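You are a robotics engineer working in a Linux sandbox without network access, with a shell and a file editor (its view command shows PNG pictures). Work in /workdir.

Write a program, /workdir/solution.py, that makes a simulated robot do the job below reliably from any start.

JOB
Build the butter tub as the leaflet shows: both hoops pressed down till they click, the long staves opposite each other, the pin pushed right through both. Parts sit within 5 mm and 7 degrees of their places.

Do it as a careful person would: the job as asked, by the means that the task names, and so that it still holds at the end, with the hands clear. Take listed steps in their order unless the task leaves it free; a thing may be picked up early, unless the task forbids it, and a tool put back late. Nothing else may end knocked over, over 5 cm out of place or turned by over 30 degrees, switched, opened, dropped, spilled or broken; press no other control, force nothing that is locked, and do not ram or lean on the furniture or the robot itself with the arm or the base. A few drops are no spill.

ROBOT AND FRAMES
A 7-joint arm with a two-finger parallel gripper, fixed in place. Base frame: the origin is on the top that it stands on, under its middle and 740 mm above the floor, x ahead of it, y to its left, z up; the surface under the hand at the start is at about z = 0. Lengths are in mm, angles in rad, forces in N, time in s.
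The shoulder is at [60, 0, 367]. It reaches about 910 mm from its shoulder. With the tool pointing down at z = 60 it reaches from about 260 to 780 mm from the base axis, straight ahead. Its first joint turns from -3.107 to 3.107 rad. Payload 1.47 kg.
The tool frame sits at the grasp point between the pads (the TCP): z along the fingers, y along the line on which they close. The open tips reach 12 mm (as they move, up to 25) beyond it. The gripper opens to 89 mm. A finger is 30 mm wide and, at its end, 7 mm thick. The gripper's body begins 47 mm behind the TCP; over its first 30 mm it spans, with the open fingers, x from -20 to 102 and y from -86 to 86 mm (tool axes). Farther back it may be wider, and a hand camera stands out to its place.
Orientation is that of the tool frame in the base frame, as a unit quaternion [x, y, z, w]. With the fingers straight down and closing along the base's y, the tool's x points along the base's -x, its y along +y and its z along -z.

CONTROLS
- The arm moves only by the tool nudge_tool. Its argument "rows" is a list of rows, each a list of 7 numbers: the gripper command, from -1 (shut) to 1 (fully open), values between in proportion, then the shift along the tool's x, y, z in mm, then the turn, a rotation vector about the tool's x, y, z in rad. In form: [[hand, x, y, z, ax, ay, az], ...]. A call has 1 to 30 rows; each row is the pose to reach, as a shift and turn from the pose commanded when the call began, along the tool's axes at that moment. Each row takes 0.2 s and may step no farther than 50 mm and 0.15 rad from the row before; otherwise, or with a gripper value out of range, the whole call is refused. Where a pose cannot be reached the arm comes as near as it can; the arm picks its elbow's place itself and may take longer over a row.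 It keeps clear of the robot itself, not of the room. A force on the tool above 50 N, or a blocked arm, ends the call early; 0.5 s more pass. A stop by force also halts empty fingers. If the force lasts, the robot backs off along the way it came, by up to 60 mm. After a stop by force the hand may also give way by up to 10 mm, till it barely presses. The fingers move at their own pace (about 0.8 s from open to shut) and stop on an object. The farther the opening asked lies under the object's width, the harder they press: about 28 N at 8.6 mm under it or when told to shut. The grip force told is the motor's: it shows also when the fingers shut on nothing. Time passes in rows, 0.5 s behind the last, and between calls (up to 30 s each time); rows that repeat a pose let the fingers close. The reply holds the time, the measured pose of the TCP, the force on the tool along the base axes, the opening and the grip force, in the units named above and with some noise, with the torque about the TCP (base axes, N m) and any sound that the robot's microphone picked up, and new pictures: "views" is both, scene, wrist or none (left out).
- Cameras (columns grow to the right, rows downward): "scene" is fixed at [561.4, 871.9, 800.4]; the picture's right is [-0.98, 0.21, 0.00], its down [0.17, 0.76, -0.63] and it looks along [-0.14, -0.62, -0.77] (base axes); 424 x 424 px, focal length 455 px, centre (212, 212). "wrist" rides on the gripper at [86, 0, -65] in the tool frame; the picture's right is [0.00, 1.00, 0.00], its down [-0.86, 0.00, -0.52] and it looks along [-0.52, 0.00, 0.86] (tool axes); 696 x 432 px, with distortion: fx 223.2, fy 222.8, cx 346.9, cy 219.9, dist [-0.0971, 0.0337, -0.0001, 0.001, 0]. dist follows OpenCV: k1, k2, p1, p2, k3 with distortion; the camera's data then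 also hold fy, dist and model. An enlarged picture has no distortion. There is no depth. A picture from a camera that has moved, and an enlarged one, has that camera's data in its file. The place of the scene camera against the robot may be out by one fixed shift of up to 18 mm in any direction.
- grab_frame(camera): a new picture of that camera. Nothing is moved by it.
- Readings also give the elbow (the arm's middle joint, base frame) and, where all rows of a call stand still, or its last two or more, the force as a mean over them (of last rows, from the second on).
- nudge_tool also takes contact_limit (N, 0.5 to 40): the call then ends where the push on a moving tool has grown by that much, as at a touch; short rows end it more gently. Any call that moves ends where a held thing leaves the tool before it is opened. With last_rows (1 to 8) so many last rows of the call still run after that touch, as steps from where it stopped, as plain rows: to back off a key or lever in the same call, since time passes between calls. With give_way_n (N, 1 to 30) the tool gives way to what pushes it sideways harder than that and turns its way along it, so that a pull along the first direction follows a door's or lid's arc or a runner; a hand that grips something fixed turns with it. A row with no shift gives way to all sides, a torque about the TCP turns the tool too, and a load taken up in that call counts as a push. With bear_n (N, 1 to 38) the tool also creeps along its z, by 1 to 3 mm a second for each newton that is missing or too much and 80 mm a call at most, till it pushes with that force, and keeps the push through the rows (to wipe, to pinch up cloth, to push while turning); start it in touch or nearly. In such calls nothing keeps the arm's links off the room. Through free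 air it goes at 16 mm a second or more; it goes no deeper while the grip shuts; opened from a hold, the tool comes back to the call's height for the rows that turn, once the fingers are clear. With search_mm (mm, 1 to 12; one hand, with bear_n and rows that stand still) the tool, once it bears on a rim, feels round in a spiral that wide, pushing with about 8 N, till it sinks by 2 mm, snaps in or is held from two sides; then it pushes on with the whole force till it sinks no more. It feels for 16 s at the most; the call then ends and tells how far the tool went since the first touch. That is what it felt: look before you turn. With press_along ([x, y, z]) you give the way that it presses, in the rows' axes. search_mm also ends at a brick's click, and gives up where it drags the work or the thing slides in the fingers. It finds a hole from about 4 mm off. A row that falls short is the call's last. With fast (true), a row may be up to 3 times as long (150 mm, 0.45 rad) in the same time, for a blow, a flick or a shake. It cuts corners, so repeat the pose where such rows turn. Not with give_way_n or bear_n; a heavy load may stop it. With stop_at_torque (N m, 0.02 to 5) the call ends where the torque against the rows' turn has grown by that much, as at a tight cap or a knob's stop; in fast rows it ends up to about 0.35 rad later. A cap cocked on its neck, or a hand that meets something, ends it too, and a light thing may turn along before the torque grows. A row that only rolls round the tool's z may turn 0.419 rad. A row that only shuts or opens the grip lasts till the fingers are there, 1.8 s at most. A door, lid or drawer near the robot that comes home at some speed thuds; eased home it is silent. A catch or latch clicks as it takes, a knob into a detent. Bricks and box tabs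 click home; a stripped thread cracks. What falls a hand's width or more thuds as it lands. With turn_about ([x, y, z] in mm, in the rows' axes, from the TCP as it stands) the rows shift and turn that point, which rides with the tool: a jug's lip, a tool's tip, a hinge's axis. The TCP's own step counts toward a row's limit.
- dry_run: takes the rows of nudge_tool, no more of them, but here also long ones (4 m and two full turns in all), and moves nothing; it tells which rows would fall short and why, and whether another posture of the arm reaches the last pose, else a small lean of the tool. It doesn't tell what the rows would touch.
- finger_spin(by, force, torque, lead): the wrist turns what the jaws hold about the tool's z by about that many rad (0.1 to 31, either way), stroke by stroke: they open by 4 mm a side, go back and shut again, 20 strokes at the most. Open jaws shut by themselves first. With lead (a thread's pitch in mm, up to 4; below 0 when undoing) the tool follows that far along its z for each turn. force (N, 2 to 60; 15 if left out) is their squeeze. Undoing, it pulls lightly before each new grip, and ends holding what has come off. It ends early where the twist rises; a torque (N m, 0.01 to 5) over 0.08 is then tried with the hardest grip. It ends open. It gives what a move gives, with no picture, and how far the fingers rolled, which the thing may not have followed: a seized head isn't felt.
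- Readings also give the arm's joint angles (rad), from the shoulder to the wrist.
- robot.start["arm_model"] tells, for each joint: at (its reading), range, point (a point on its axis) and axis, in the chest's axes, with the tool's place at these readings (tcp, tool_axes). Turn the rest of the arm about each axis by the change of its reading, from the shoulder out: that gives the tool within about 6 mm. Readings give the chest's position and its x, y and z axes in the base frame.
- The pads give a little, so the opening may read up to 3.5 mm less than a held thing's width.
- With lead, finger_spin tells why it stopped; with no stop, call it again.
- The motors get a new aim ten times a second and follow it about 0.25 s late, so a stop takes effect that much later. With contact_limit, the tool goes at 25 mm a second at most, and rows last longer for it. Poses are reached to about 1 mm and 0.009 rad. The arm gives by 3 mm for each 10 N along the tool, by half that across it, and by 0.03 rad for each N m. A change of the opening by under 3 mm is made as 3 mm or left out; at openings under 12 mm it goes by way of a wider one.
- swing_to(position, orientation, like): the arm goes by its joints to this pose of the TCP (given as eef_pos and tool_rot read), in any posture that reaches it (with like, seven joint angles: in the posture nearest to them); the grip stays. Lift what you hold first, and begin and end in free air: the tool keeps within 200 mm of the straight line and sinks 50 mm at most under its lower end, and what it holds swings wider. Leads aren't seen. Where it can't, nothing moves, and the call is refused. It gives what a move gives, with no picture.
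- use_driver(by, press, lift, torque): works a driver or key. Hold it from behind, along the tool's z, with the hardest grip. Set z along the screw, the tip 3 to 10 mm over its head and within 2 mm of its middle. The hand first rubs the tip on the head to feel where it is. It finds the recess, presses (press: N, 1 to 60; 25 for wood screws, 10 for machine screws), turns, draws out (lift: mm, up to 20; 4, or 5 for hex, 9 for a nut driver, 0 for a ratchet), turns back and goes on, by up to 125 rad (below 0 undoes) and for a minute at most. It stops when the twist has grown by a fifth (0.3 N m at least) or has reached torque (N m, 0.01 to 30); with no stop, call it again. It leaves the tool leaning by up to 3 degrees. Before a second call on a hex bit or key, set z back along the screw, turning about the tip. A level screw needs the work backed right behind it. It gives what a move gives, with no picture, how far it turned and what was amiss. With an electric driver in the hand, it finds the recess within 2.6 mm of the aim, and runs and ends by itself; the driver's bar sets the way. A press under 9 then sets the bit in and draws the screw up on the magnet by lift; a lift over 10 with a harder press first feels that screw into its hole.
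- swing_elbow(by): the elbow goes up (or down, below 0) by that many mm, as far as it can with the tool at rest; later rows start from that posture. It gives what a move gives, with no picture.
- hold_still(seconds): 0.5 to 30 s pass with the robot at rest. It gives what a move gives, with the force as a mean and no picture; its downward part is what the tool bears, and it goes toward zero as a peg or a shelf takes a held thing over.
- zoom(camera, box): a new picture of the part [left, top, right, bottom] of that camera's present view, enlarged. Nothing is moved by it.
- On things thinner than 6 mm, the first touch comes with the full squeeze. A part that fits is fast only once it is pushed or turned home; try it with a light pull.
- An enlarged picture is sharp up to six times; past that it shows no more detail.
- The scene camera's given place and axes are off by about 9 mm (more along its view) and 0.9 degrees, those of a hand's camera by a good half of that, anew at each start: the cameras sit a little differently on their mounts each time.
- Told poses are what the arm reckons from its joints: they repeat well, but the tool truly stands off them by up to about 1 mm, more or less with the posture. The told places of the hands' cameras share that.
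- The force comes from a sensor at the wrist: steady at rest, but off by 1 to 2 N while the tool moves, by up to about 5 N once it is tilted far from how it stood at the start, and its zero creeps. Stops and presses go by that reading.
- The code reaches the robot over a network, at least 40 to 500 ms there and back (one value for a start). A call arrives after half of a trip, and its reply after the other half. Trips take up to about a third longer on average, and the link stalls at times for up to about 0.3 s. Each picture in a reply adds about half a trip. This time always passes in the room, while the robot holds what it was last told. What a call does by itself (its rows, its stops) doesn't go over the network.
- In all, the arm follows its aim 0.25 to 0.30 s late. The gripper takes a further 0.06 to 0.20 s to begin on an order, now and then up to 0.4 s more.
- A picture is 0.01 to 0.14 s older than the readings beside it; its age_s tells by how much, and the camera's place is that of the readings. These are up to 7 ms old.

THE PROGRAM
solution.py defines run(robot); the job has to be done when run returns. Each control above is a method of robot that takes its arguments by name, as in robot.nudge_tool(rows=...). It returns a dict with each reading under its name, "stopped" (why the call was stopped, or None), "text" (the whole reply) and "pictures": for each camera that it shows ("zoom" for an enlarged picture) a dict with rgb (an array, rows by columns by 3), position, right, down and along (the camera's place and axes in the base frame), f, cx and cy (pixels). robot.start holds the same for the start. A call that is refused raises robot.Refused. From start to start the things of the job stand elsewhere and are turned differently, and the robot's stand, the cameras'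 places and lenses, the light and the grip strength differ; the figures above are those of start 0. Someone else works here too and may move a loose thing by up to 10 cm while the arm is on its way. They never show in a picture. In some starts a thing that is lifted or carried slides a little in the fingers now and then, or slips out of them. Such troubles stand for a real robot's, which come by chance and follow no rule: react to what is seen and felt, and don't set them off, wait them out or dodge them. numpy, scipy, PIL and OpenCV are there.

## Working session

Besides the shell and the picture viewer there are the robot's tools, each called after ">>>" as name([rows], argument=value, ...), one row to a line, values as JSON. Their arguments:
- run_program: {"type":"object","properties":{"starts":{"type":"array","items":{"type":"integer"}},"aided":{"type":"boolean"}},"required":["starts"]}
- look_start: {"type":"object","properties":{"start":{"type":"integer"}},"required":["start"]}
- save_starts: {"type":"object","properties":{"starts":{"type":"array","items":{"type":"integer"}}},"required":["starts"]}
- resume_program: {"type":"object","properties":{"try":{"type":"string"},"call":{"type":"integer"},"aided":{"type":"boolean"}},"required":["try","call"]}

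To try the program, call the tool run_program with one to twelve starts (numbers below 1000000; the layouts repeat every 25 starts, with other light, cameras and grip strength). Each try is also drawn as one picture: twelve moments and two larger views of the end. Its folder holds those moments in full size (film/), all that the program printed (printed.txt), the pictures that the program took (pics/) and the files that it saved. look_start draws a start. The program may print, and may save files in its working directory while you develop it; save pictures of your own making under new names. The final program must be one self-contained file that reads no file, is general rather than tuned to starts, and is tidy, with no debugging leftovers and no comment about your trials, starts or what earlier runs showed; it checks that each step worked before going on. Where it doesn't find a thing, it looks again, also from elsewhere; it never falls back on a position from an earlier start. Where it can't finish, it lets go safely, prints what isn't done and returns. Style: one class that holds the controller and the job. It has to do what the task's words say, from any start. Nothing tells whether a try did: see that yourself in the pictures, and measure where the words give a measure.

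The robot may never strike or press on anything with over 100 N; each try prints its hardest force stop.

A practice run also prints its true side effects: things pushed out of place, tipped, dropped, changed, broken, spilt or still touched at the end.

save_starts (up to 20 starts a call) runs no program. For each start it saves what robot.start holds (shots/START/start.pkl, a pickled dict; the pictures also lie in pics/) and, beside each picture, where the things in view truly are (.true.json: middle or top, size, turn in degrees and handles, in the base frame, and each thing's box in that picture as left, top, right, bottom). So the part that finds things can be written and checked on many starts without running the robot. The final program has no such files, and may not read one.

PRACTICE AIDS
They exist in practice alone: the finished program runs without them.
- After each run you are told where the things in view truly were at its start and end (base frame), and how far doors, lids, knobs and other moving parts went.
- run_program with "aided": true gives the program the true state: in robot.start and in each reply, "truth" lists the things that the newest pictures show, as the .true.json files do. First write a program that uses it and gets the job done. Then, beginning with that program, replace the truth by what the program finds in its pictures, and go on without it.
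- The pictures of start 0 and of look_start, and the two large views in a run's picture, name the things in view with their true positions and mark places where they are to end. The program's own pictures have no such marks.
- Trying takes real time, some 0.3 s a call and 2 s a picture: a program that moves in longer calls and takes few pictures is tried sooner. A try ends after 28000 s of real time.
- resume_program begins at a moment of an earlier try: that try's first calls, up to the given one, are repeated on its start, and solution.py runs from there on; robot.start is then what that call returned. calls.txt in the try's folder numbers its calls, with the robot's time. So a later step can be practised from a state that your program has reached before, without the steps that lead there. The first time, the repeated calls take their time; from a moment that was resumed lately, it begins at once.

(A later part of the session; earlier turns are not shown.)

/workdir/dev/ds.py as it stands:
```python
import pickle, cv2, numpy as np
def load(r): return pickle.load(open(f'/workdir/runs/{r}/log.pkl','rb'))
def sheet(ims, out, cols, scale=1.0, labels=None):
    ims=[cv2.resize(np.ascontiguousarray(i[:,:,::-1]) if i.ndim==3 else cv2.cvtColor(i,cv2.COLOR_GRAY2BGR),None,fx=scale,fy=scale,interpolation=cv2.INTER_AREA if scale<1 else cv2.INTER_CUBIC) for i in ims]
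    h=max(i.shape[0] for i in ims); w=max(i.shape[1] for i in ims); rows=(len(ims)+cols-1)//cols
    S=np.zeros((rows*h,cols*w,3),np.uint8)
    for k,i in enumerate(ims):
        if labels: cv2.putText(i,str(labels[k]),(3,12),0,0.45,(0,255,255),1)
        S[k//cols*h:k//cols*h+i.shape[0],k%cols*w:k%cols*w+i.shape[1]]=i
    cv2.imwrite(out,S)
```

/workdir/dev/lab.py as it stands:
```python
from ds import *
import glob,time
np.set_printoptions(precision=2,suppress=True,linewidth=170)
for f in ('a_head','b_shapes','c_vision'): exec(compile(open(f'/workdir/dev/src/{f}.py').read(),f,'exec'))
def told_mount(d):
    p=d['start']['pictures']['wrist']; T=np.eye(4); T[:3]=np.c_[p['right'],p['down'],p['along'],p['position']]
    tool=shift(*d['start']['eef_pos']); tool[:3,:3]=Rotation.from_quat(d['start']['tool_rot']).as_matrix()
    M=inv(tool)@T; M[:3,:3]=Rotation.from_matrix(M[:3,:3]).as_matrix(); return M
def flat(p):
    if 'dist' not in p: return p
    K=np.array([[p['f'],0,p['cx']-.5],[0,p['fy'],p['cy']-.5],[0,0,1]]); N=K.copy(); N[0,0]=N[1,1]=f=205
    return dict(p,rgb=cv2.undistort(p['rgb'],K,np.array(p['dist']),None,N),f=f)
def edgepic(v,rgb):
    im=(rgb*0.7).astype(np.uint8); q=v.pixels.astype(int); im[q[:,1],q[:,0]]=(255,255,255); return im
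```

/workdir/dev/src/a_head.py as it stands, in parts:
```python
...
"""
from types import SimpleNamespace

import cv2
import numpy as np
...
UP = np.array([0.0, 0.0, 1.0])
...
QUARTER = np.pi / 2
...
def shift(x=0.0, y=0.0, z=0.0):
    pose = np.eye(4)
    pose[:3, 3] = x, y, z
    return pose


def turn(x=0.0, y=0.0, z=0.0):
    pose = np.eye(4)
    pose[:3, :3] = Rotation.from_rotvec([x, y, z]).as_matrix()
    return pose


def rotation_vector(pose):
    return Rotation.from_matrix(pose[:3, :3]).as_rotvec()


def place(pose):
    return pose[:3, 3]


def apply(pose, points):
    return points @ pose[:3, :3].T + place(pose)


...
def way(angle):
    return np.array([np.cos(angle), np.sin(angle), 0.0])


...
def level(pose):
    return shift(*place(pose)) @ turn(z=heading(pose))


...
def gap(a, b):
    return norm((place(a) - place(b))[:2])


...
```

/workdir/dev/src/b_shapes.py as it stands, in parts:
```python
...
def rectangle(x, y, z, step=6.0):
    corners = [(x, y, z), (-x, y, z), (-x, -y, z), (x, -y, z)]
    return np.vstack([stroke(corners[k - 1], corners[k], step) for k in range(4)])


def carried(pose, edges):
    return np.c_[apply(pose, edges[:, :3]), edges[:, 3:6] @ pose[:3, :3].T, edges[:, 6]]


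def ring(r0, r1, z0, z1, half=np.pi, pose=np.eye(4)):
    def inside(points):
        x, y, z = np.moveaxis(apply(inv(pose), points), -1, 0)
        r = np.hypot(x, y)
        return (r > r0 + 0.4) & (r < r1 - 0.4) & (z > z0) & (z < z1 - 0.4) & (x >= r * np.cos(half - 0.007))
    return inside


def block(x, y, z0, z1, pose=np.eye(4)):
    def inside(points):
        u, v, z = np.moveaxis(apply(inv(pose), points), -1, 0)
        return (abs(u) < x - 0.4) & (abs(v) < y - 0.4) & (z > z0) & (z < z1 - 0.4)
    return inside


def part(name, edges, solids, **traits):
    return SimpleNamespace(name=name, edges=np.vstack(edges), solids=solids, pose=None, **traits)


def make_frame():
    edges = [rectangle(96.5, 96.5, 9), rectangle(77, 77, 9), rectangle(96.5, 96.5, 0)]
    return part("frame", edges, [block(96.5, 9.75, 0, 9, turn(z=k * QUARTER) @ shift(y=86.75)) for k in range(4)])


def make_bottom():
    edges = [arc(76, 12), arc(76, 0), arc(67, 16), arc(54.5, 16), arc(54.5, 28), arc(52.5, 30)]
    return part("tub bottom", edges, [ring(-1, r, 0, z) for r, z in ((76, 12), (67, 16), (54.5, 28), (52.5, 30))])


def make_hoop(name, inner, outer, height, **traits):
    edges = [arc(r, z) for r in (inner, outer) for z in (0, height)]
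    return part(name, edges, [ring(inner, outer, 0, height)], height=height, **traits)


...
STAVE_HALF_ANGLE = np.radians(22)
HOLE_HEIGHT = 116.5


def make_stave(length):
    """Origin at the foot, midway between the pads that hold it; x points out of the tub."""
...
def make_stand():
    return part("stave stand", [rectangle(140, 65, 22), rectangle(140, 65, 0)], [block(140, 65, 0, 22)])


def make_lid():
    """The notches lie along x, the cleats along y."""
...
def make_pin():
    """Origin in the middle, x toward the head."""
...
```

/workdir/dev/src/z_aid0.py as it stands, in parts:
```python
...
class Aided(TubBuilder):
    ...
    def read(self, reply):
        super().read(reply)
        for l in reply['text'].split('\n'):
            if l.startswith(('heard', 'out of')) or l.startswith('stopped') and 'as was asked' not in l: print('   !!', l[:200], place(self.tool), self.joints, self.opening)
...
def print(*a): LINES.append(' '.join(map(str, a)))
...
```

View /workdir/dev/a.png

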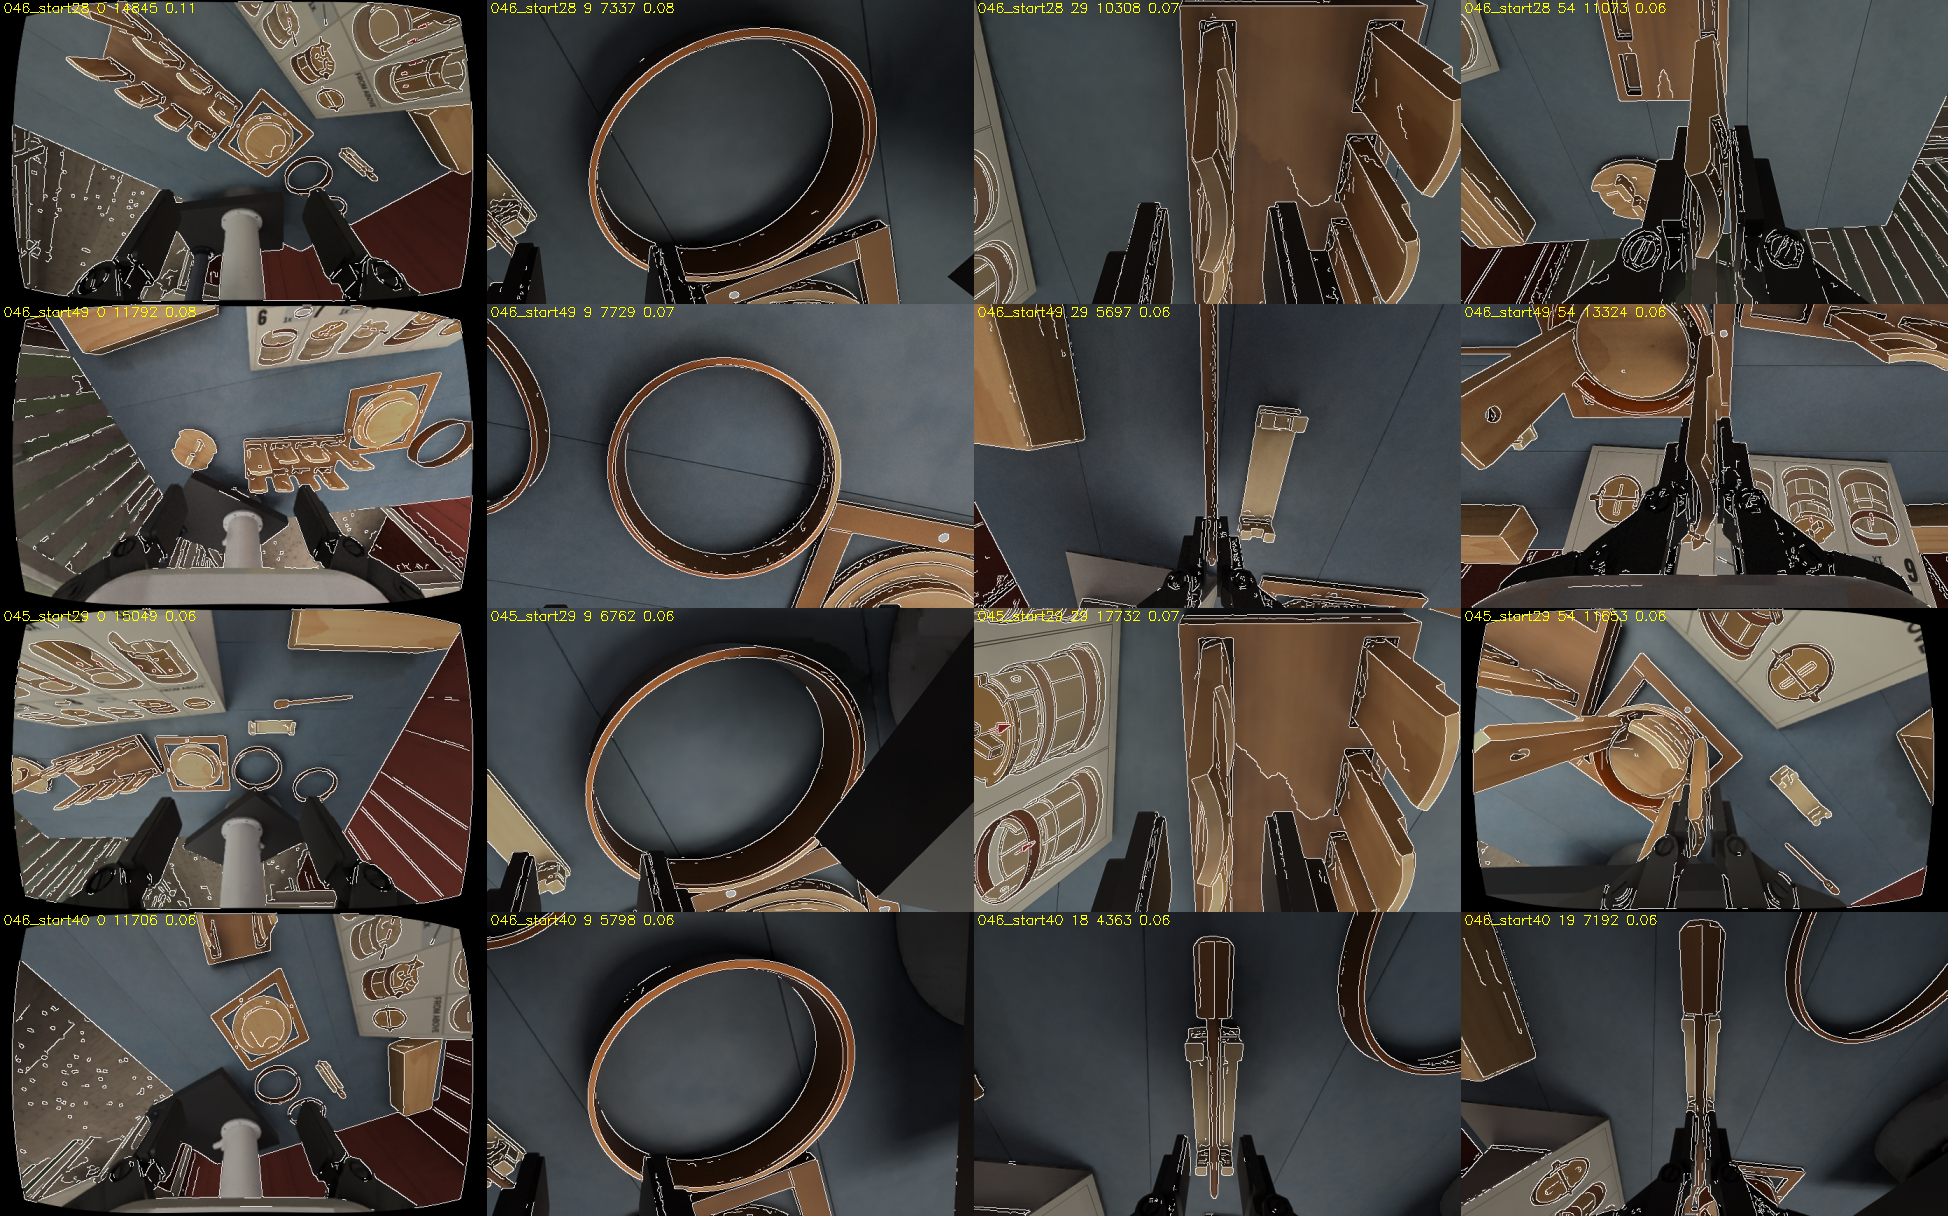

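```bash
cd /workdir/dev; cat > src/c_vision.py <<'E'


# ---------------------------------------------------------------- pictures

BINS = 12
DICE = np.random.default_rng(0)


class View:
    """An enlarged picture from the hand's camera, with the edges of the wood and copper in it."""

    def __init__(self, picture, tool, mount):
        self.hand = np.eye(4)
        self.hand[:3] = np.c_[picture["right"], picture["down"], picture["along"], place(tool)]
        self.pose = self.hand @ mount
        self.obstacles = []
        self.f, self.centre = picture["f"], np.array([picture["cx"], picture["cy"]]) - 0.5
        red, green, blue = cv2.split(cv2.GaussianBlur(picture["rgb"].astype(np.float32), (0, 0), 1.1))
        self.size = np.array(red.shape[::-1])
        self.warmth = (red - blue) / (red + blue + 30)
        tone = np.dstack([np.log(red + green + 40), 1.5 * self.warmth])
        du, dv = (cv2.Sobel(tone, cv2.CV_32F, k, 1 - k) / 8 for k in (1, 0))
        doubled = ((du + 1j * dv) ** 2).sum(2)
        slope = 1e4 * np.sqrt(doubled)
        faint = max(70, 2.5 * np.median(abs(slope)))
        found = cv2.Canny(np.int16(slope.real), np.int16(slope.imag), faint, 1.8 * faint, L2gradient=True) > 0
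        found &= cv2.dilate(self.warmth, np.ones((5, 5))) > 0.09
        angles = np.arctan2(*(cv2.GaussianBlur(part, (0, 0), 1) for part in (doubled.imag, doubled.real))) / 2
        self.pixels, self.angles = np.argwhere(found)[:, ::-1].astype(float), angles[found]
        self.tree = cKDTree(self.key(self.pixels, self.angles))
        alike = [found & (np.cos(2 * (angles - np.pi * k / BINS)) > 0.85) for k in range(BINS)]
        self.distance = np.array([cv2.distanceTransform(np.uint8(~mask), cv2.DIST_L2, 3) for mask in alike])

    @staticmethod
    def key(pixels, angles):
        return np.c_[pixels, 5 * np.cos(2 * angles), 5 * np.sin(2 * angles)]

    def relate(self, edges, poses):
        """The edge samples in the camera's frame, and the normals of the planes in which it sees them."""
        seen = inv(self.pose) @ poses
        spin = seen[..., :3, :3].swapaxes(-1, -2)
        points = edges[:, :3] @ spin + seen[..., None, :3, 3]
        normals = np.cross(points, edges[:, 3:6] @ spin)
        if edges[:, 6].any():
            points += edges[:, 6:] * normals / norm(normals, axis=-1, keepdims=True)
        return points, normals

    def project(self, edges, poses):
        """Pixel, angle of the normal and mm per pixel of each edge sample, for one pose or a stack of them."""
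        points, normals = self.relate(edges, poses)
        scale = np.maximum(points[..., 2], 1) / self.f
        return points[..., :2] / scale[..., None] + self.centre, np.arctan2(normals[..., 1], normals[..., 0]), scale

    def shows(self, pixels):
        return ((pixels > 2) & (pixels < self.size - 3)).all(-1)

    def on_plane(self, pixels, z):
        rays = np.c_[(pixels - self.centre) / self.f, np.ones(len(pixels))] @ self.pose[:3, :3].T
        return place(self.pose) + rays * ((z - self.pose[2, 3]) / np.minimum(rays[:, 2], -0.01))[:, None]

    def in_sight(self, thing, pose):
        """The thing's edge samples that nothing hides, itself included."""
        points, normals = self.relate(thing.edges, pose)
        far = norm(points, axis=1)
        clear = self.shows(self.project(thing.edges, pose)[0]) & (norm(normals, axis=1) > 0.2 * far)
        steps = np.r_[1, 1.8, 2.5:200:2.5]
        path = apply(self.pose, points[clear, None] * np.maximum(1 - steps / far[clear, None], 0.1)[..., None])
        others = [(other, at) for other, at in self.obstacles if other is not thing and other not in thing.members]
        clear[clear] = ~np.any([other.contains(apply(inv(at), path)).any(1) for other, at in [(thing, pose), *others]], 0)
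        return thing.edges[clear]

    def agreement(self, edges, poses, tolerance):
        """For each sample, from 0 to 1: how near it lies to an edge of the picture that runs its way."""
        pixels, angles, scale = self.project(edges, poses)
        u, v = np.moveaxis(np.clip(pixels + 0.5, 0, self.size - 1).astype(int), -1, 0)
        distance = self.distance[np.rint(angles * BINS / np.pi).astype(int) % BINS, v, u]
        return self.shows(pixels) * np.exp(-0.5 * (np.minimum(distance, 200) / np.hypot(tolerance / scale, 1)) ** 2)

    def matches(self, edges, pose, reach):
        """The samples that have an edge of the picture near them, with its pixels and normals."""
        pixels, angles, _ = self.project(edges, pose)
        distance, nearest = self.tree.query(self.key(pixels, angles), distance_upper_bound=reach)
        near = np.isfinite(distance)
        return edges[near], self.pixels[nearest[near]], np.c_[np.cos(angles), np.sin(angles)][near]

    def guesses(self, edges, rest, count):
        """Poses like the resting one that each lay some edge sample on some edge of the picture."""
        samples = carried(rest, edges[DICE.integers(len(edges), size=count)])
        picks = DICE.integers(len(self.pixels), size=count)
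        runs = np.c_[-np.sin(self.angles[picks]), np.cos(self.angles[picks])]
        here, ahead = (self.on_plane(self.pixels[picks] + k * runs, samples[:, 2]) for k in (0, 1))
        steps = np.zeros((count, 6))
        steps[:, 5] = np.arctan2(*(ahead - here).T[1::-1]) - np.arctan2(samples[:, 4], samples[:, 3])
        steps[:, 5] += np.pi * DICE.integers(2, size=count)
        steps[:, :3] = here - Rotation.from_rotvec(steps[:, 3:]).apply(samples[:, :3])
        poses = stepped(steps) @ rest
        return poses[norm(poses[:, :2, 3] - self.pose[:2, 3], axis=1) < 700]


def stepped(steps):
    """Poses for shifts and rotation vectors that come in rows of six."""
    poses = np.zeros((*steps.shape[:-1], 4, 4))
    poses[..., :3, :3] = Rotation.from_rotvec(steps[..., 3:].reshape(-1, 3)).as_matrix().reshape(*steps.shape[:-1], 3, 3)
    poses[..., :3, 3], poses[..., 3, 3] = steps[..., :3], 1
    return poses


def thinned(edges, count):
    return edges[DICE.permutation(len(edges))[:count]]


def climb(sights, poses, spread, pivot, tolerance):
    """Lets each pose wander, by ever smaller steps, to where it agrees best; gives them with the best first."""
    for share in 0.62 ** np.arange(6):
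        steps = DICE.normal(size=(len(poses), 40, 6)) * spread * share
        steps[:, 0] = 0
        trials = poses[:, None] @ pivot @ stepped(steps) @ inv(pivot)
        scores = sum(view.agreement(edges, trials, tolerance * share).sum(-1) for view, edges in sights)
        poses = trials[np.arange(len(poses)), scores.argmax(1)]
    return poses[np.argsort(-scores.max(1))]


def refine(views, thing, pose, spread, pivot=np.eye(4)):
    """Draws the thing's edges onto those of the pictures. The spread tells how far it may shift along and turn
    about the axes of the pivot. Gives the pose and the share of its visible edges that the pictures bear out."""
    sights = [(view, view.in_sight(thing, pose)) for view in views]
    start, amounts = pose, np.zeros(6)
    for reach in (5, 4, 3, 3):
        pairs = [(view, *view.matches(edges, pose, reach)) for view, edges in sights]

        def misfit(trial):
            at = start @ pivot @ stepped(trial * spread) @ inv(pivot)
            gaps = [((view.project(edges, at)[0] - pixels) * normals).sum(1) for view, edges, pixels, normals in pairs]
            return np.concatenate([*gaps, 0.5 * trial])
        amounts = least_squares(misfit, amounts, loss="cauchy", f_scale=reach / 4, max_nfev=8).x
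        pose = start @ pivot @ stepped(amounts * spread) @ inv(pivot)
    shares = np.concatenate([view.agreement(edges, pose, 0.5) for view, edges in sights])
    return pose, shares.sum() / (len(shares) + 0.05 * len(thing.edges))


def best_of(views, thing, poses, spread, pivot=np.eye(4), count=4):
    """Refines the first few poses that differ from one another and gives the best, as refine does."""
    distinct = []
    for pose in poses:
        marks = thing.edges[::25, :3]
        if all(norm(apply(pose - other, marks), axis=1).max() > 2 for other in distinct):
            distinct.append(pose)
    return max((refine(views, thing, pose, spread, pivot) for pose in distinct[:count]), key=lambda fit: fit[1])


def locate(views, thing, spread, pivot=np.eye(4)):
    """Finds a thing near where it is thought to be."""
    spread = np.array(spread, float)
    sights = [(view, thinned(view.in_sight(thing, thing.pose), 150)) for view in views]
    seeds = thing.pose @ pivot @ stepped(DICE.normal(size=(24, 6)) * spread * 0.7) @ inv(pivot)
    poses = climb(sights, seeds, spread / 2, pivot, spread[:3].max() / 3)
    return best_of(views, thing, [thing.pose, *poses], spread, pivot)


def search(view, thing, rests, allowed=lambda poses: True):
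    """Finds a thing anywhere in the picture, standing as in one of the resting poses."""
    spread, fits = np.array([4, 4, 0, 0, 0, 0.05 * thing.turns]), []
    for rest in rests:
        edges = thing.outline(rest)
        poses = view.guesses(edges, rest, 40000)
        poses = poses[np.broadcast_to(allowed(poses), len(poses))]
        for count, keep in ((16, 6000), (60, 100)):
            poses = poses[np.argsort(-view.agreement(thinned(edges, count), poses, 3).sum(1))[:keep]]
        if len(poses):
            pivot = inv(rest) @ level(rest)
            poses = climb([(view, thinned(edges, 90))], poses, spread, pivot, 3)
            fits.append(best_of([view], thing, poses, spread, pivot, 6))
    return max(fits, key=lambda fit: fit[1], default=(None, 0))
E
python - <<'E'
import re
s=open('/workdir/dev/src/b_shapes.py').read()
old=s[s.index('def part(name'):s.index('def make_frame')]
new='''class Part:
    """A thing's shape, its pose once it is known, and how to hold it."""

    def __init__(self, name, edges, solids, turns=True, members=(), **traits):
        self.name, self.edges, self.solids, self.turns, self.members = name, np.vstack(edges), solids, turns, members
        self.low, self.high = self.edges[:, :3].min(0) - 2, self.edges[:, :3].max(0) + 2
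        self.pose = None
        vars(self).update(traits)

    def contains(self, points):
        inside = ((points > self.low) & (points < self.high)).all(-1)
        if inside.any():
            inside[inside] = np.any([solid(points[inside]) for solid in self.solids], axis=0)
        return inside

    def outline(self, rest):
        """The level edges that show from most places above the resting thing."""
        rays = np.array([UP + 0.4 * way(a) for a in np.arange(5) * 2 * np.pi / 5]) @ rest[:3, :3]
        path = self.edges[:, None, None, :3] + rays[:, None] * np.arange(1.5, 140, 2.5)[:, None]
        shown = (self.contains(path).any(2).sum(1) < 2) | (self.edges[:, 6] != 0)
        return self.edges[shown & (abs(self.edges[:, 3:6] @ rest[2, :3]) < 0.3)]


def assembly(*parts):
    """Parts taken as one thing, in the frame of the first."""
    places = [inv(parts[0].pose) @ part.pose for part in parts]
    edges = [carried(at, part.edges) for part, at in zip(parts, places)]
    solids = [lambda points, part=part, at=at: part.contains(apply(inv(at), points)) for part, at in zip(parts, places)]
    return Part(parts[0].name, edges, solids, members=parts, pose=parts[0].pose)


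def make_fingers(opening):
    """In the tool's frame, and a little too large. The tips reach farther as the fingers close."""
    tip = 25.5 - 12.5 * (opening / 89) ** 2.5
    solids = [block(110, 90, -90, -46, shift(-50))]
    for side in (1, -1):
        solids += [block(16.5, width / 2 + 1, -46, tip - back, shift(y=side * (opening + width) / 2))
                   for width, back in ((8, 0), (16, 22), (40, 46))]
    return Part("fingers", [rectangle(110, 110, z, 100) for z in (-90, tip)], solids)


'''
s=s.replace(old,new).replace('return part(','return Part(').replace('height=height, **traits','turns=False, height=height, **traits')
s=s.replace('''    return Part("tub bottom", edges, [ring(-1, r, 0, z) for r, z in ((76, 12), (67, 16), (54.5, 28), (52.5, 30))])''','''    solids = [ring(-1, r, 0, z) for r, z in ((76, 12), (67, 16), (54.5, 28), (52.5, 30))]
    return Part("tub bottom", edges, solids, turns=False)''')
open('/workdir/dev/src/b_shapes.py','w').write(s)
s=open('/workdir/dev/src/a_head.py').read().replace('from types import SimpleNamespace\n\n','')
open('/workdir/dev/src/a_head.py','w').write(s)
E
cat >> lab.py <<'E'
def start_mount(d):
    p=d['start']['pictures']['wrist']; R=np.c_[p['right'],p['down'],p['along']]
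    return shift(*R.T@(np.array(p['position'])-d['start']['eef_pos']))
def parts():
    return [make_frame(),make_bottom(),make_stand(),make_hoop("wide hoop",68.5,72.3,28),make_hoop("narrow hoop",65.0,68.6,19),make_lid(),make_pin(),*[make_stave(138 if k in (0,3) else 100) for k in range(8)]]
def view_of(e,mount,P=None):
    p=flat(e['pic']); v=View(p,e['tool'],mount); v.rgb=p['rgb']; v.obstacles=[(make_fingers(e['opening']),e['tool'])]
    if P:
        for q,pose in zip(P,e['poses']): q.pose=pose
        v.obstacles+=[(q,q.pose) for q in P if q.pose is not None]
    return v
def overlay(v,items,sc=1.0,box=None):
    im=cv2.resize(v.rgb,None,fx=sc,fy=sc,interpolation=cv2.INTER_CUBIC)
    for thing,pose in items:
        ed=v.in_sight(thing,pose); u=v.project(ed,pose)[0]; a=v.agreement(ed,pose,.5)
        for p,g in zip(u,a): cv2.circle(im,tuple(np.int32(((p+.5)*sc-.5)*16)),15,(0,255,0) if g>.5 else (255,0,255),-1,cv2.LINE_AA,4)
    return im
def calibrate(views,base,mount):
    sets=[]
    for v in views:
        pose,s=search(v,base,[np.eye(4)]) if 0 else locate([v],base,(10,10,6,.01,.01,.03))
        pose,s=refine([v],base,pose,np.array([5,5,5,.03,.03,.03]))
        sets.append((v,v.project(base.edges[::10],pose)[0],s))
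    def misfit(x):
        out=[]
        for v,u,s in sets:
            v.pose=v.hand@mount@stepped(x[:6]); out.append(v.project(base.edges[::10],base.pose@shift(*x[6:8])@turn(z=x[8]))[0]-u)
        return np.ravel(out)
    r=least_squares(misfit,np.zeros(9),x_scale='jac'); misfit(r.x)
    base.pose=base.pose@shift(*r.x[6:8])@turn(z=r.x[8])
    return mount@stepped(r.x[:6]),r,[s for _,_,s in sets]
def true_bottom(d):
    t=[t for e in d['log'] for t in e['truth'] if t['name']=='tub bottom'][0]; return shift(*t['centre'][:2])@turn(z=np.radians(t['yaw']))
RUNS=['046_start28','046_start49','046_start40','045_start29','040_start27','041_start30','043_start33']
E
cat > t4.py <<'E'
from lab import *
ims=[];out={}
for r in RUNS:
    d=load(r);M=start_mount(d);P=parts();P[0].pose=P[1].pose=true_bottom(d);base=assembly(P[0],P[1])
    t=time.time();V=[view_of(e,M) for e in d['log'] if e['kind']=='calib']
    M2,res,s=calibrate(V,base,M); out[r]=M2
    print(r,res.x*[1,1,1,1e3,1e3,1e3,1,1,1e3],'rms',np.sqrt((res.fun**2).mean()).round(2),np.array(s),round(time.time()-t,1))
    P[0].pose=P[1].pose=base.pose
    for v in V: v.obstacles+=[(q,q.pose) for q in P[:2]]
    for q in P[:2]:
        p,s=refine(V,q,q.pose,np.array([2,2,0,0,0,.01*q.turns])); print('   ',q.name,(inv(true_bottom(d))@p)[:3,3],round(s,2),end='')
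    print()
    if len(ims)<4: ims+=[overlay(v,[(base,base.pose)],1.3) for v in V[:2]]
sheet(ims,'a.png',2); pickle.dump(out,open('mounts.pkl','wb'))
E
python t4.py
```

```text
046_start28 [  2.96  -0.71  10.85  -0.44  -7.45  31.46  -1.28  -1.1  -29.67] rms 0.4 [0.79 0.77 0.77 0.77] 1.6
    frame [-1.39 -1.09  0.  ] 0.85    tub bottom [-1.2  -1.04  0.  ] 0.75
046_start49 [ 10.32   4.05  -4.21  10.64 -47.52  79.18   0.59  -0.32 -87.44] rms 0.19 [0.74 0.74 0.74 0.75] 1.4
    frame [ 0.64 -0.4   0.  ] 0.85    tub bottom [ 0.56 -0.28  0.  ] 0.72
046_start40 [  23.42   -0.81    0.51   -7.46 -126.39  220.2     0.16    0.14 -263.05] rms 0.13 [0.75 0.75 0.77 0.75] 1.3
    frame [0.14 0.21 0.  ] 0.85    tub bottom [0.21 0.07 0.  ] 0.74
045_start29 [  21.32    0.98    8.37    7.67 -117.96  207.75  -15.05   -8.22 -235.92] rms 0.44 [0.77 0.76 0.77 0.75] 1.3
    frame [-15.12  -8.17   0.  ] 0.83    tub bottom [-15.01  -8.37   0.  ] 0.73
040_start27 [  0.62  -4.12   0.23  -4.25  16.94 -16.98   0.2   -0.48  26.24] rms 0.29 [0.72 0.73 0.75 0.75] 1.3
    frame [ 0.24 -0.46  0.  ] 0.83    tub bottom [ 0.21 -0.57  0.  ] 0.72
041_start30 [ -1.27  -4.52   3.23   6.42  -1.52  14.1   -0.49   0.59 -16.26] rms 0.2 [0.75 0.77 0.74 0.74] 1.2
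    frame [-0.42  0.62  0.  ] 0.84    tub bottom [-0.52  0.54  0.  ] 0.74
043_start33 [ -9.14  -5.36  -0.99  -1.99  42.81 -67.14   4.02   1.52  77.  ] rms 0.19 [0.77 0.72 0.73 0.76] 1.2
    frame [4.01 1.54 0.  ] 0.85    tub bottom [4.05 1.51 0.  ] 0.71
```

View /workdir/dev/a.png

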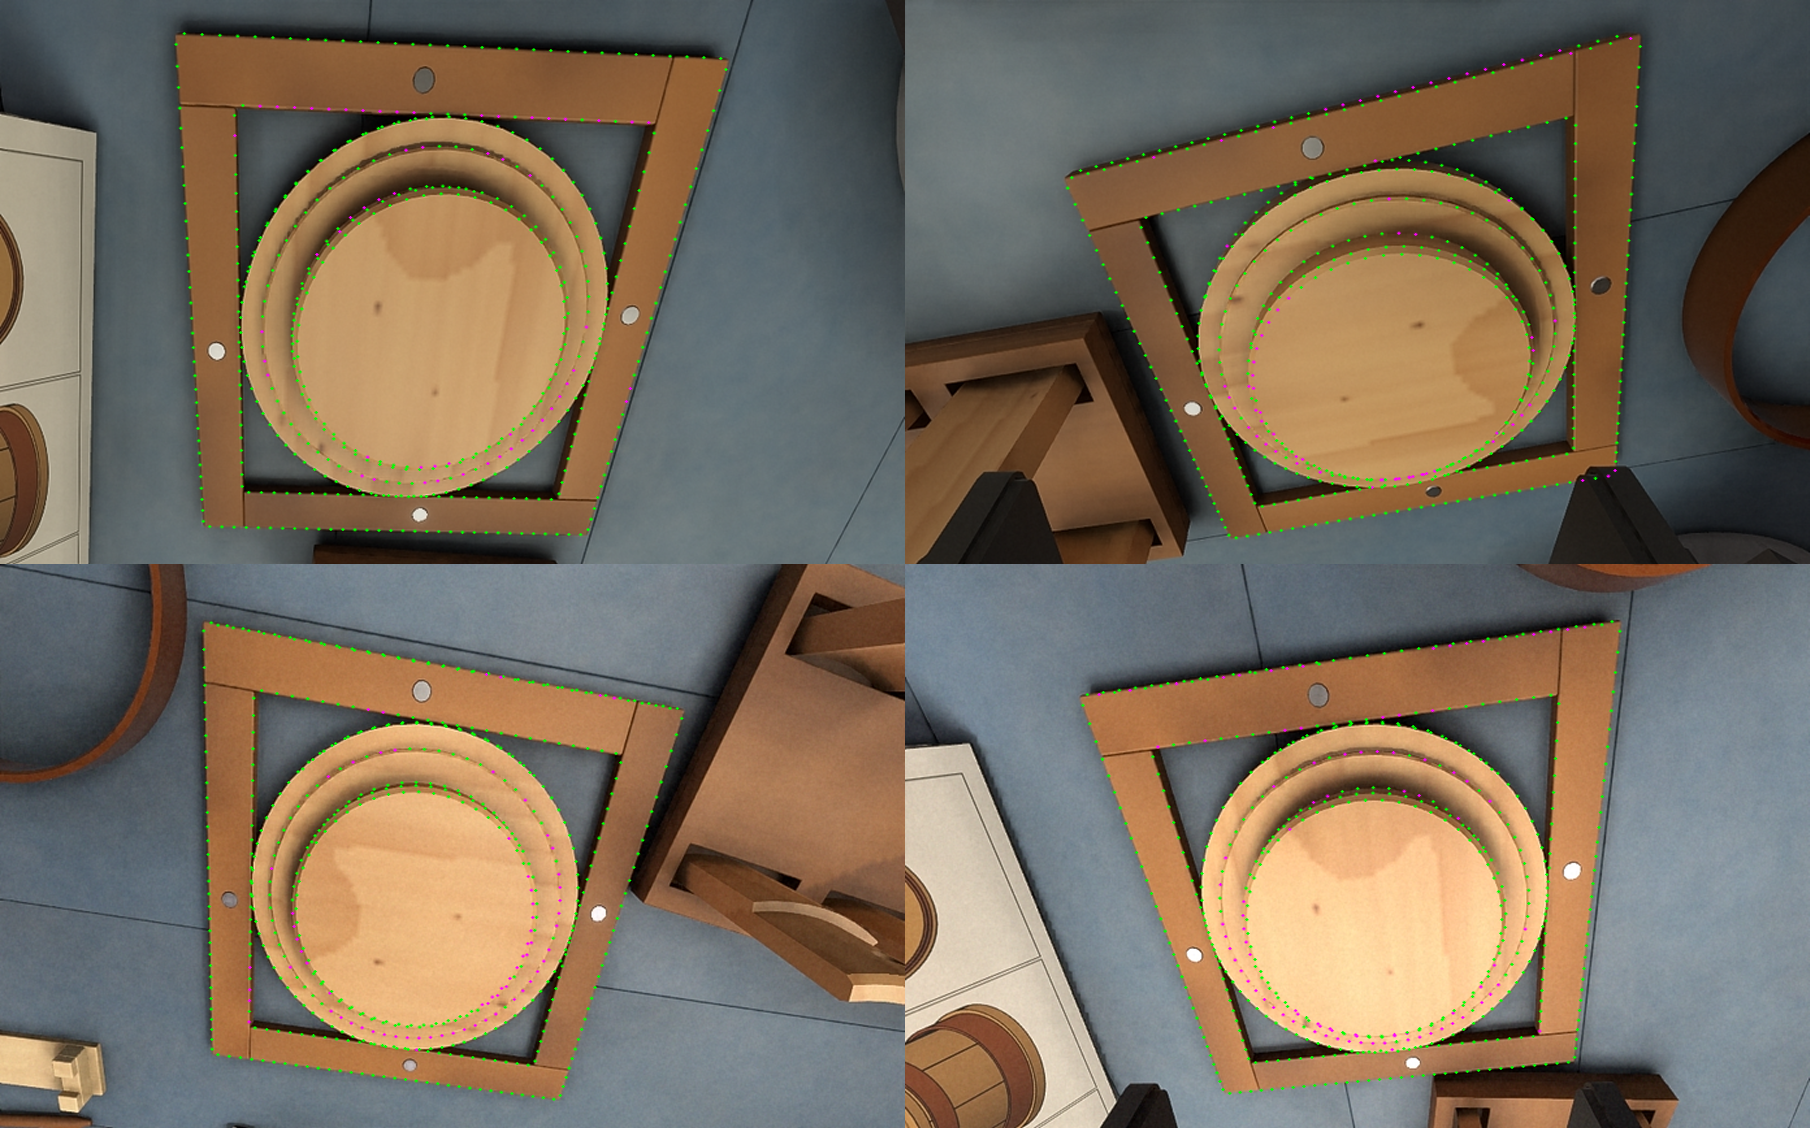

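```bash
cd /workdir/dev; cat > t4.py <<'E'
from lab import *
ims=[];out={}
for r in RUNS:
    d=load(r);M=start_mount(d);P=parts();P[0].pose=P[1].pose=true_bottom(d);base=assembly(P[0],P[1])
    t=time.time();V=[view_of(e,M) for e in d['log'] if e['kind']=='calib']
    for e in d['log']:
        if e['kind']=='wide':
            v=view_of(e,M); t0=time.time(); p,s=search(v,base,[np.eye(4)]); g=gap(p,base.pose); print('  search',round(g,1),round(s,2),round(time.time()-t0,1),end='')
            if g<20 and s>.5: V.append(v)
    print()
    M2,res,s=calibrate(V,base,M); out[r]=M2
    print(r,res.x*[1,1,1,1e3,1e3,1e3,1,1,1e3],'rms',np.sqrt((res.fun**2).mean()).round(2),np.array(s),round(time.time()-t,1))
    P[0].pose=P[1].pose=base.pose
pickle.dump(out,open('mounts.pkl','wb'))
E
python t4.py
```

```text
  search 4.9 0.57 0.6  search 10.2 0.52 0.5  search 3.2 0.43 0.5
046_start28 [ 0.   -0.63 10.87  0.13  9.96  6.15  0.29 -0.52  0.74] rms 0.41 [0.79 0.77 0.77 0.76 0.67 0.63] 3.6
  search 5.8 0.57 0.5  search 4.2 0.49 0.5  search 3.6 0.62 0.5  search 4.7 0.57 0.5
046_start49 [ 3.08  3.42 -4.56 10.01 -3.66  4.81  0.67 -0.23 -0.9 ] rms 0.22 [0.74 0.74 0.74 0.75 0.58 0.64 0.58] 4.2
  search 4.3 0.66 0.5  search 5.0 0.59 0.6  search 7.0 0.55 0.6
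046_start40 [ 0.26 -2.87 -1.04 -4.92  9.03 -4.55 -0.1   0.1  -0.4 ] rms 0.27 [0.75 0.75 0.77 0.75 0.65 0.59 0.56] 4.0
  search 7.2 0.5 0.6  search 11.8 0.52 0.6  search 7.3 0.43 0.6
045_start29 [ 2.11 -1.1   6.99  9.06  2.64  3.72  0.01  0.88  1.35] rms 0.4 [0.77 0.76 0.77 0.75 0.61 0.61] 3.8
  search 7.5 0.58 0.6  search 8.9 0.58 0.6  search 4.3 0.58 0.6
040_start27 [ 2.97 -3.72  0.45 -2.71  3.31  5.44  0.16 -0.46  0.06] rms 0.31 [0.72 0.73 0.75 0.75 0.59 0.6  0.58] 4.1
  search 6.0 0.59 0.6  search 9.8 0.52 0.6  search 10.6 0.47 0.6
041_start30 [-2.71 -4.5   3.17  6.4   6.98 -0.31 -0.26  0.67  0.36] rms 0.26 [0.75 0.77 0.74 0.74 0.67 0.56] 3.9
  search 5.4 0.59 0.6  search 5.6 0.58 0.6  search 6.6 0.51 0.6
043_start33 [-2.31 -5.5  -1.28 -1.51  4.07 -2.31  0.15 -0.19  1.41] rms 0.25 [0.77 0.72 0.73 0.76 0.58 0.59 0.52] 4.1
```

```bash
cd /workdir/dev; cat >> lab.py <<'E'
MOUNTS=pickle.load(open('/workdir/dev/mounts.pkl','rb'))
def true_pose(thing,t):
    c,a=np.array(t['centre']),np.radians(t['yaw'])
    if 'hoop' in thing.name: return shift(*c[:2],t['foot_top_z'][0])
    if 'pin' in thing.name: return shift(*c)@turn(z=a)@turn(y=-.028 if c[2]<10 else -.021 if 110<c[2]<128 else 0)
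    if thing.name.endswith('stave'): return shift(*c[:2],t['foot_top_z'][0])@turn(z=a-QUARTER)@shift(1.0)
    return shift(*c[:2],t['foot_top_z'][0])@turn(z=a)
def mine(thing,ts):
    ts=sorted([t for t in ts if t['name']==thing.name],key=lambda t:norm((t['centre']-place(thing.pose))[:2])); return ts[0] if ts else None
E
python - <<'E'
s=open('/workdir/dev/src/b_shapes.py').read()
s=s.replace('''    return Part("stave stand", [rectangle(140, 65, 22), rectangle(140, 65, 0)], [block(140, 65, 0, 22)])''','''    slots = [carried(slot, rectangle(9.5, 27.5, 22)) for slot in SLOTS]
    return Part("stave stand", [rectangle(140, 65, 22), rectangle(140, 65, 0), *slots], [block(140, 65, 0, 22)])''')
s=s.replace('HOLE_HEIGHT = 116.5\n','HOLE_HEIGHT = 116.5\nSLOTS = [shift(105 - 70 * (k % 4), 45 if k < 4 else -45) @ turn(z=-QUARTER) for k in range(8)]\n')
open('/workdir/dev/src/b_shapes.py','w').write(s)
E
cat > t5.py <<'E'
from lab import *
import sys
r=sys.argv[1]; d=load(r); M=MOUNTS[r]; P=parts(); ims=[]
for i in map(int,sys.argv[2:]):
    e=d['log'][i]; v=view_of(e,M,P); q=P[e['index']]
    if e['kind']=='held': pose,s=locate([v],q,(2,.3,2,0,.02,0),inv(e['held'])); 
    else: pose,s=locate([v],q,(2,2,0,0,0,.03*q.turns))
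    print(i,e['kind'],q.name,(inv(q.pose)@pose)[:3,3],rotation_vector(inv(q.pose)@pose)*57.3,round(s,2))
    items=[(q,pose)]
    if q.name.endswith('stave') and e['kind']=='track': p2,s2=locate([v],P[2],(2,2,0,0,0,.02)); items.append((P[2],p2)); print('   stand',(inv(P[2].pose)@p2)[:3,3],s2)
    ims.append(overlay(v,items,1.4))
sheet(ims,'a.png',2)
E
python t5.py 046_start28 27 29 53 54
```

```text
27 found stave stand [-0.94  0.71  0.  ] [0.   0.   0.08] 0.84
29 track long stave [-0.58  0.8   0.  ] [0.   0.   0.56] 0.76
   stand [-0.05  1.26  0.  ] 0.7005320900469021
53 track short stave [-0.83  1.03  0.  ] [ 0.    0.   -0.08] 0.76
   stand [0.11 0.69 0.  ] 0.7242774428568198
54 held short stave [-0.36  0.8   1.29] [-0.51  0.   -0.  ] 0.64
```

View /workdir/dev/a.png

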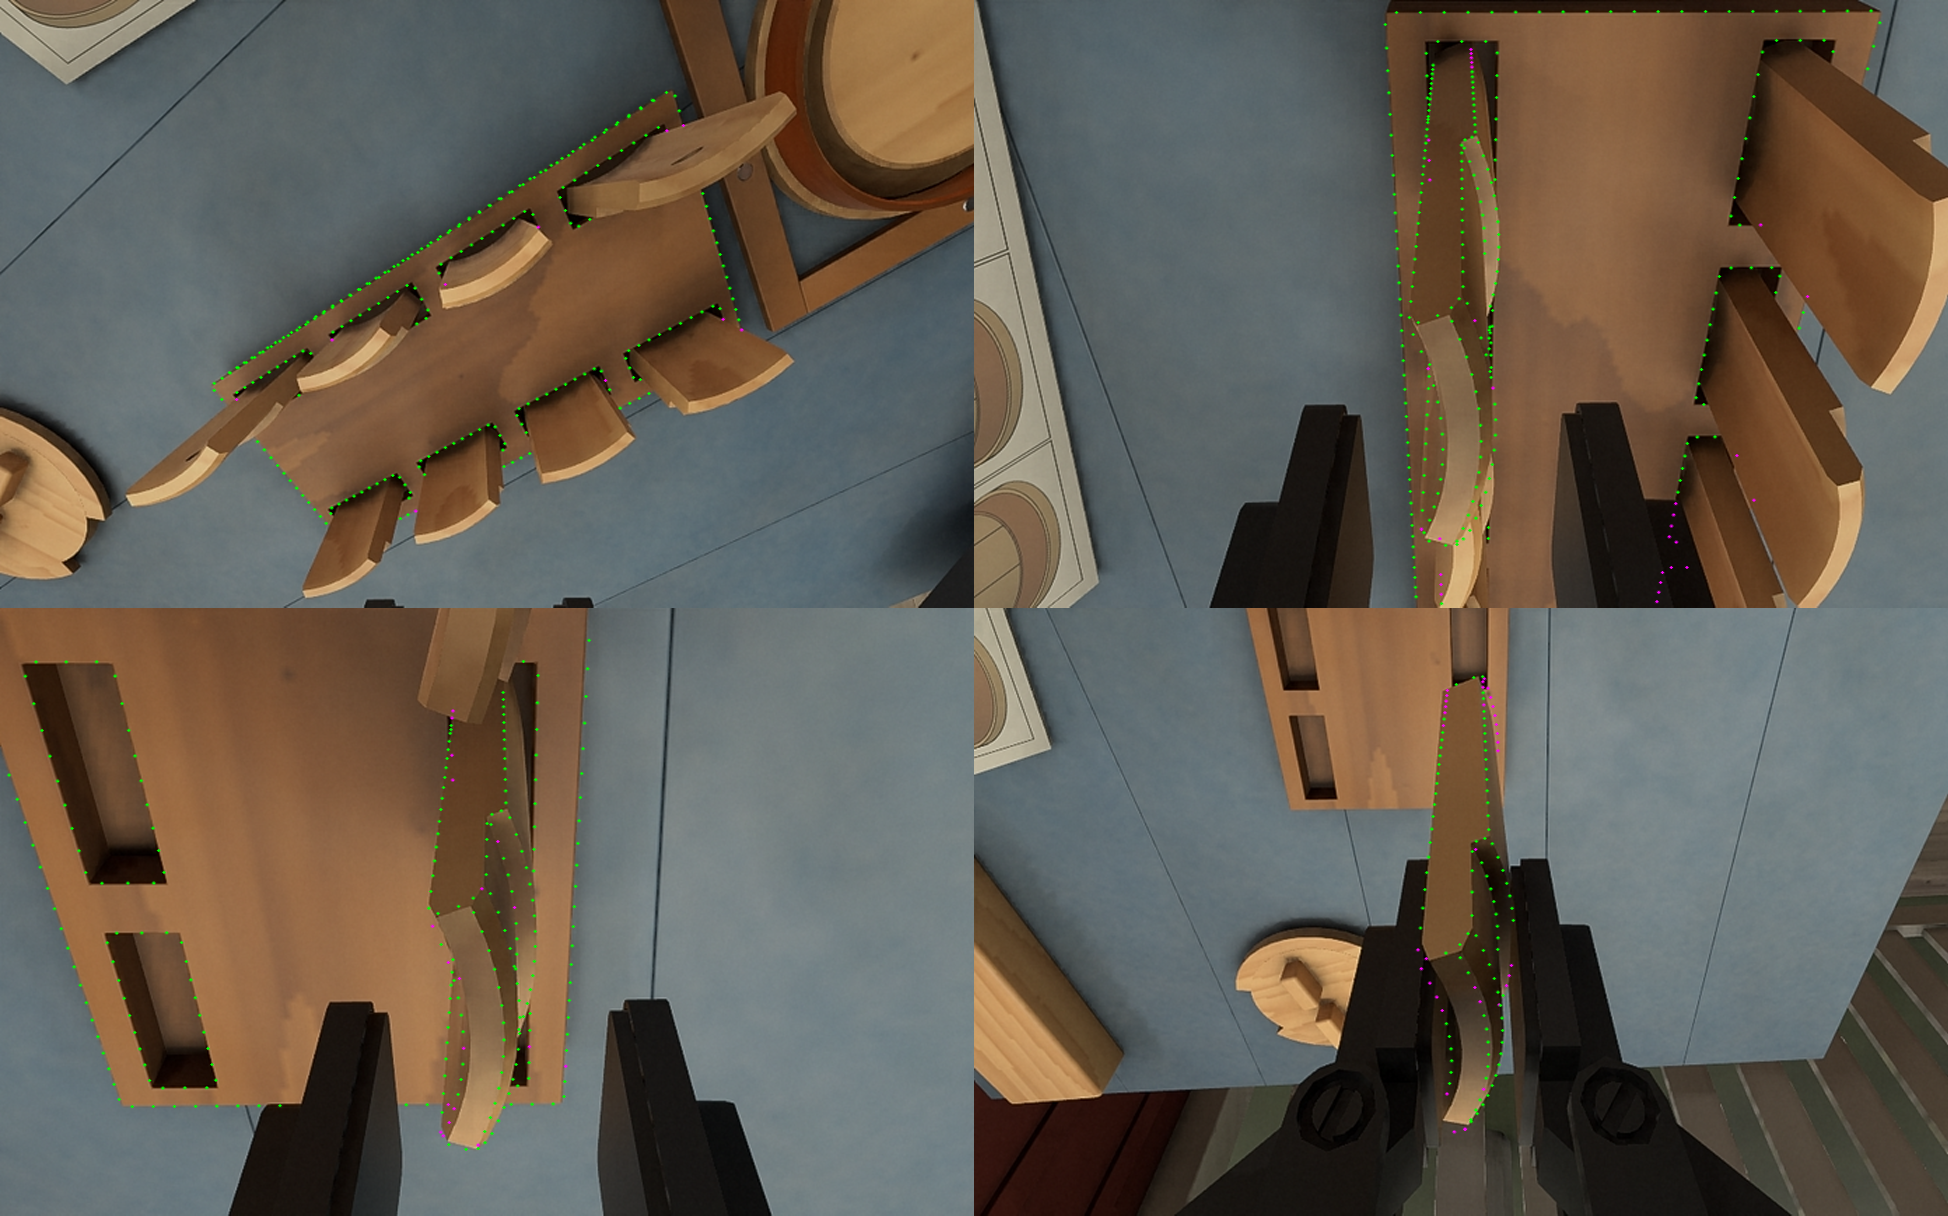

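```bash
cd /workdir/dev; python -c "
from ds import *
L=load('046_start28')['log']
def crop(i,x0,y0,x1,y1,s): return cv2.resize(L[i]['pic']['rgb'][y0:y1,x0:x1],None,fx=s,fy=s,interpolation=cv2.INTER_CUBIC)
ims=[crop(55,310,40,410,215,5),crop(55,310,215,410,390,5),crop(29,590,110,690,285,5),crop(31,305,30,405,205,5)]
sheet(ims,'a.png',4)
"
```

```text
(no output)
```

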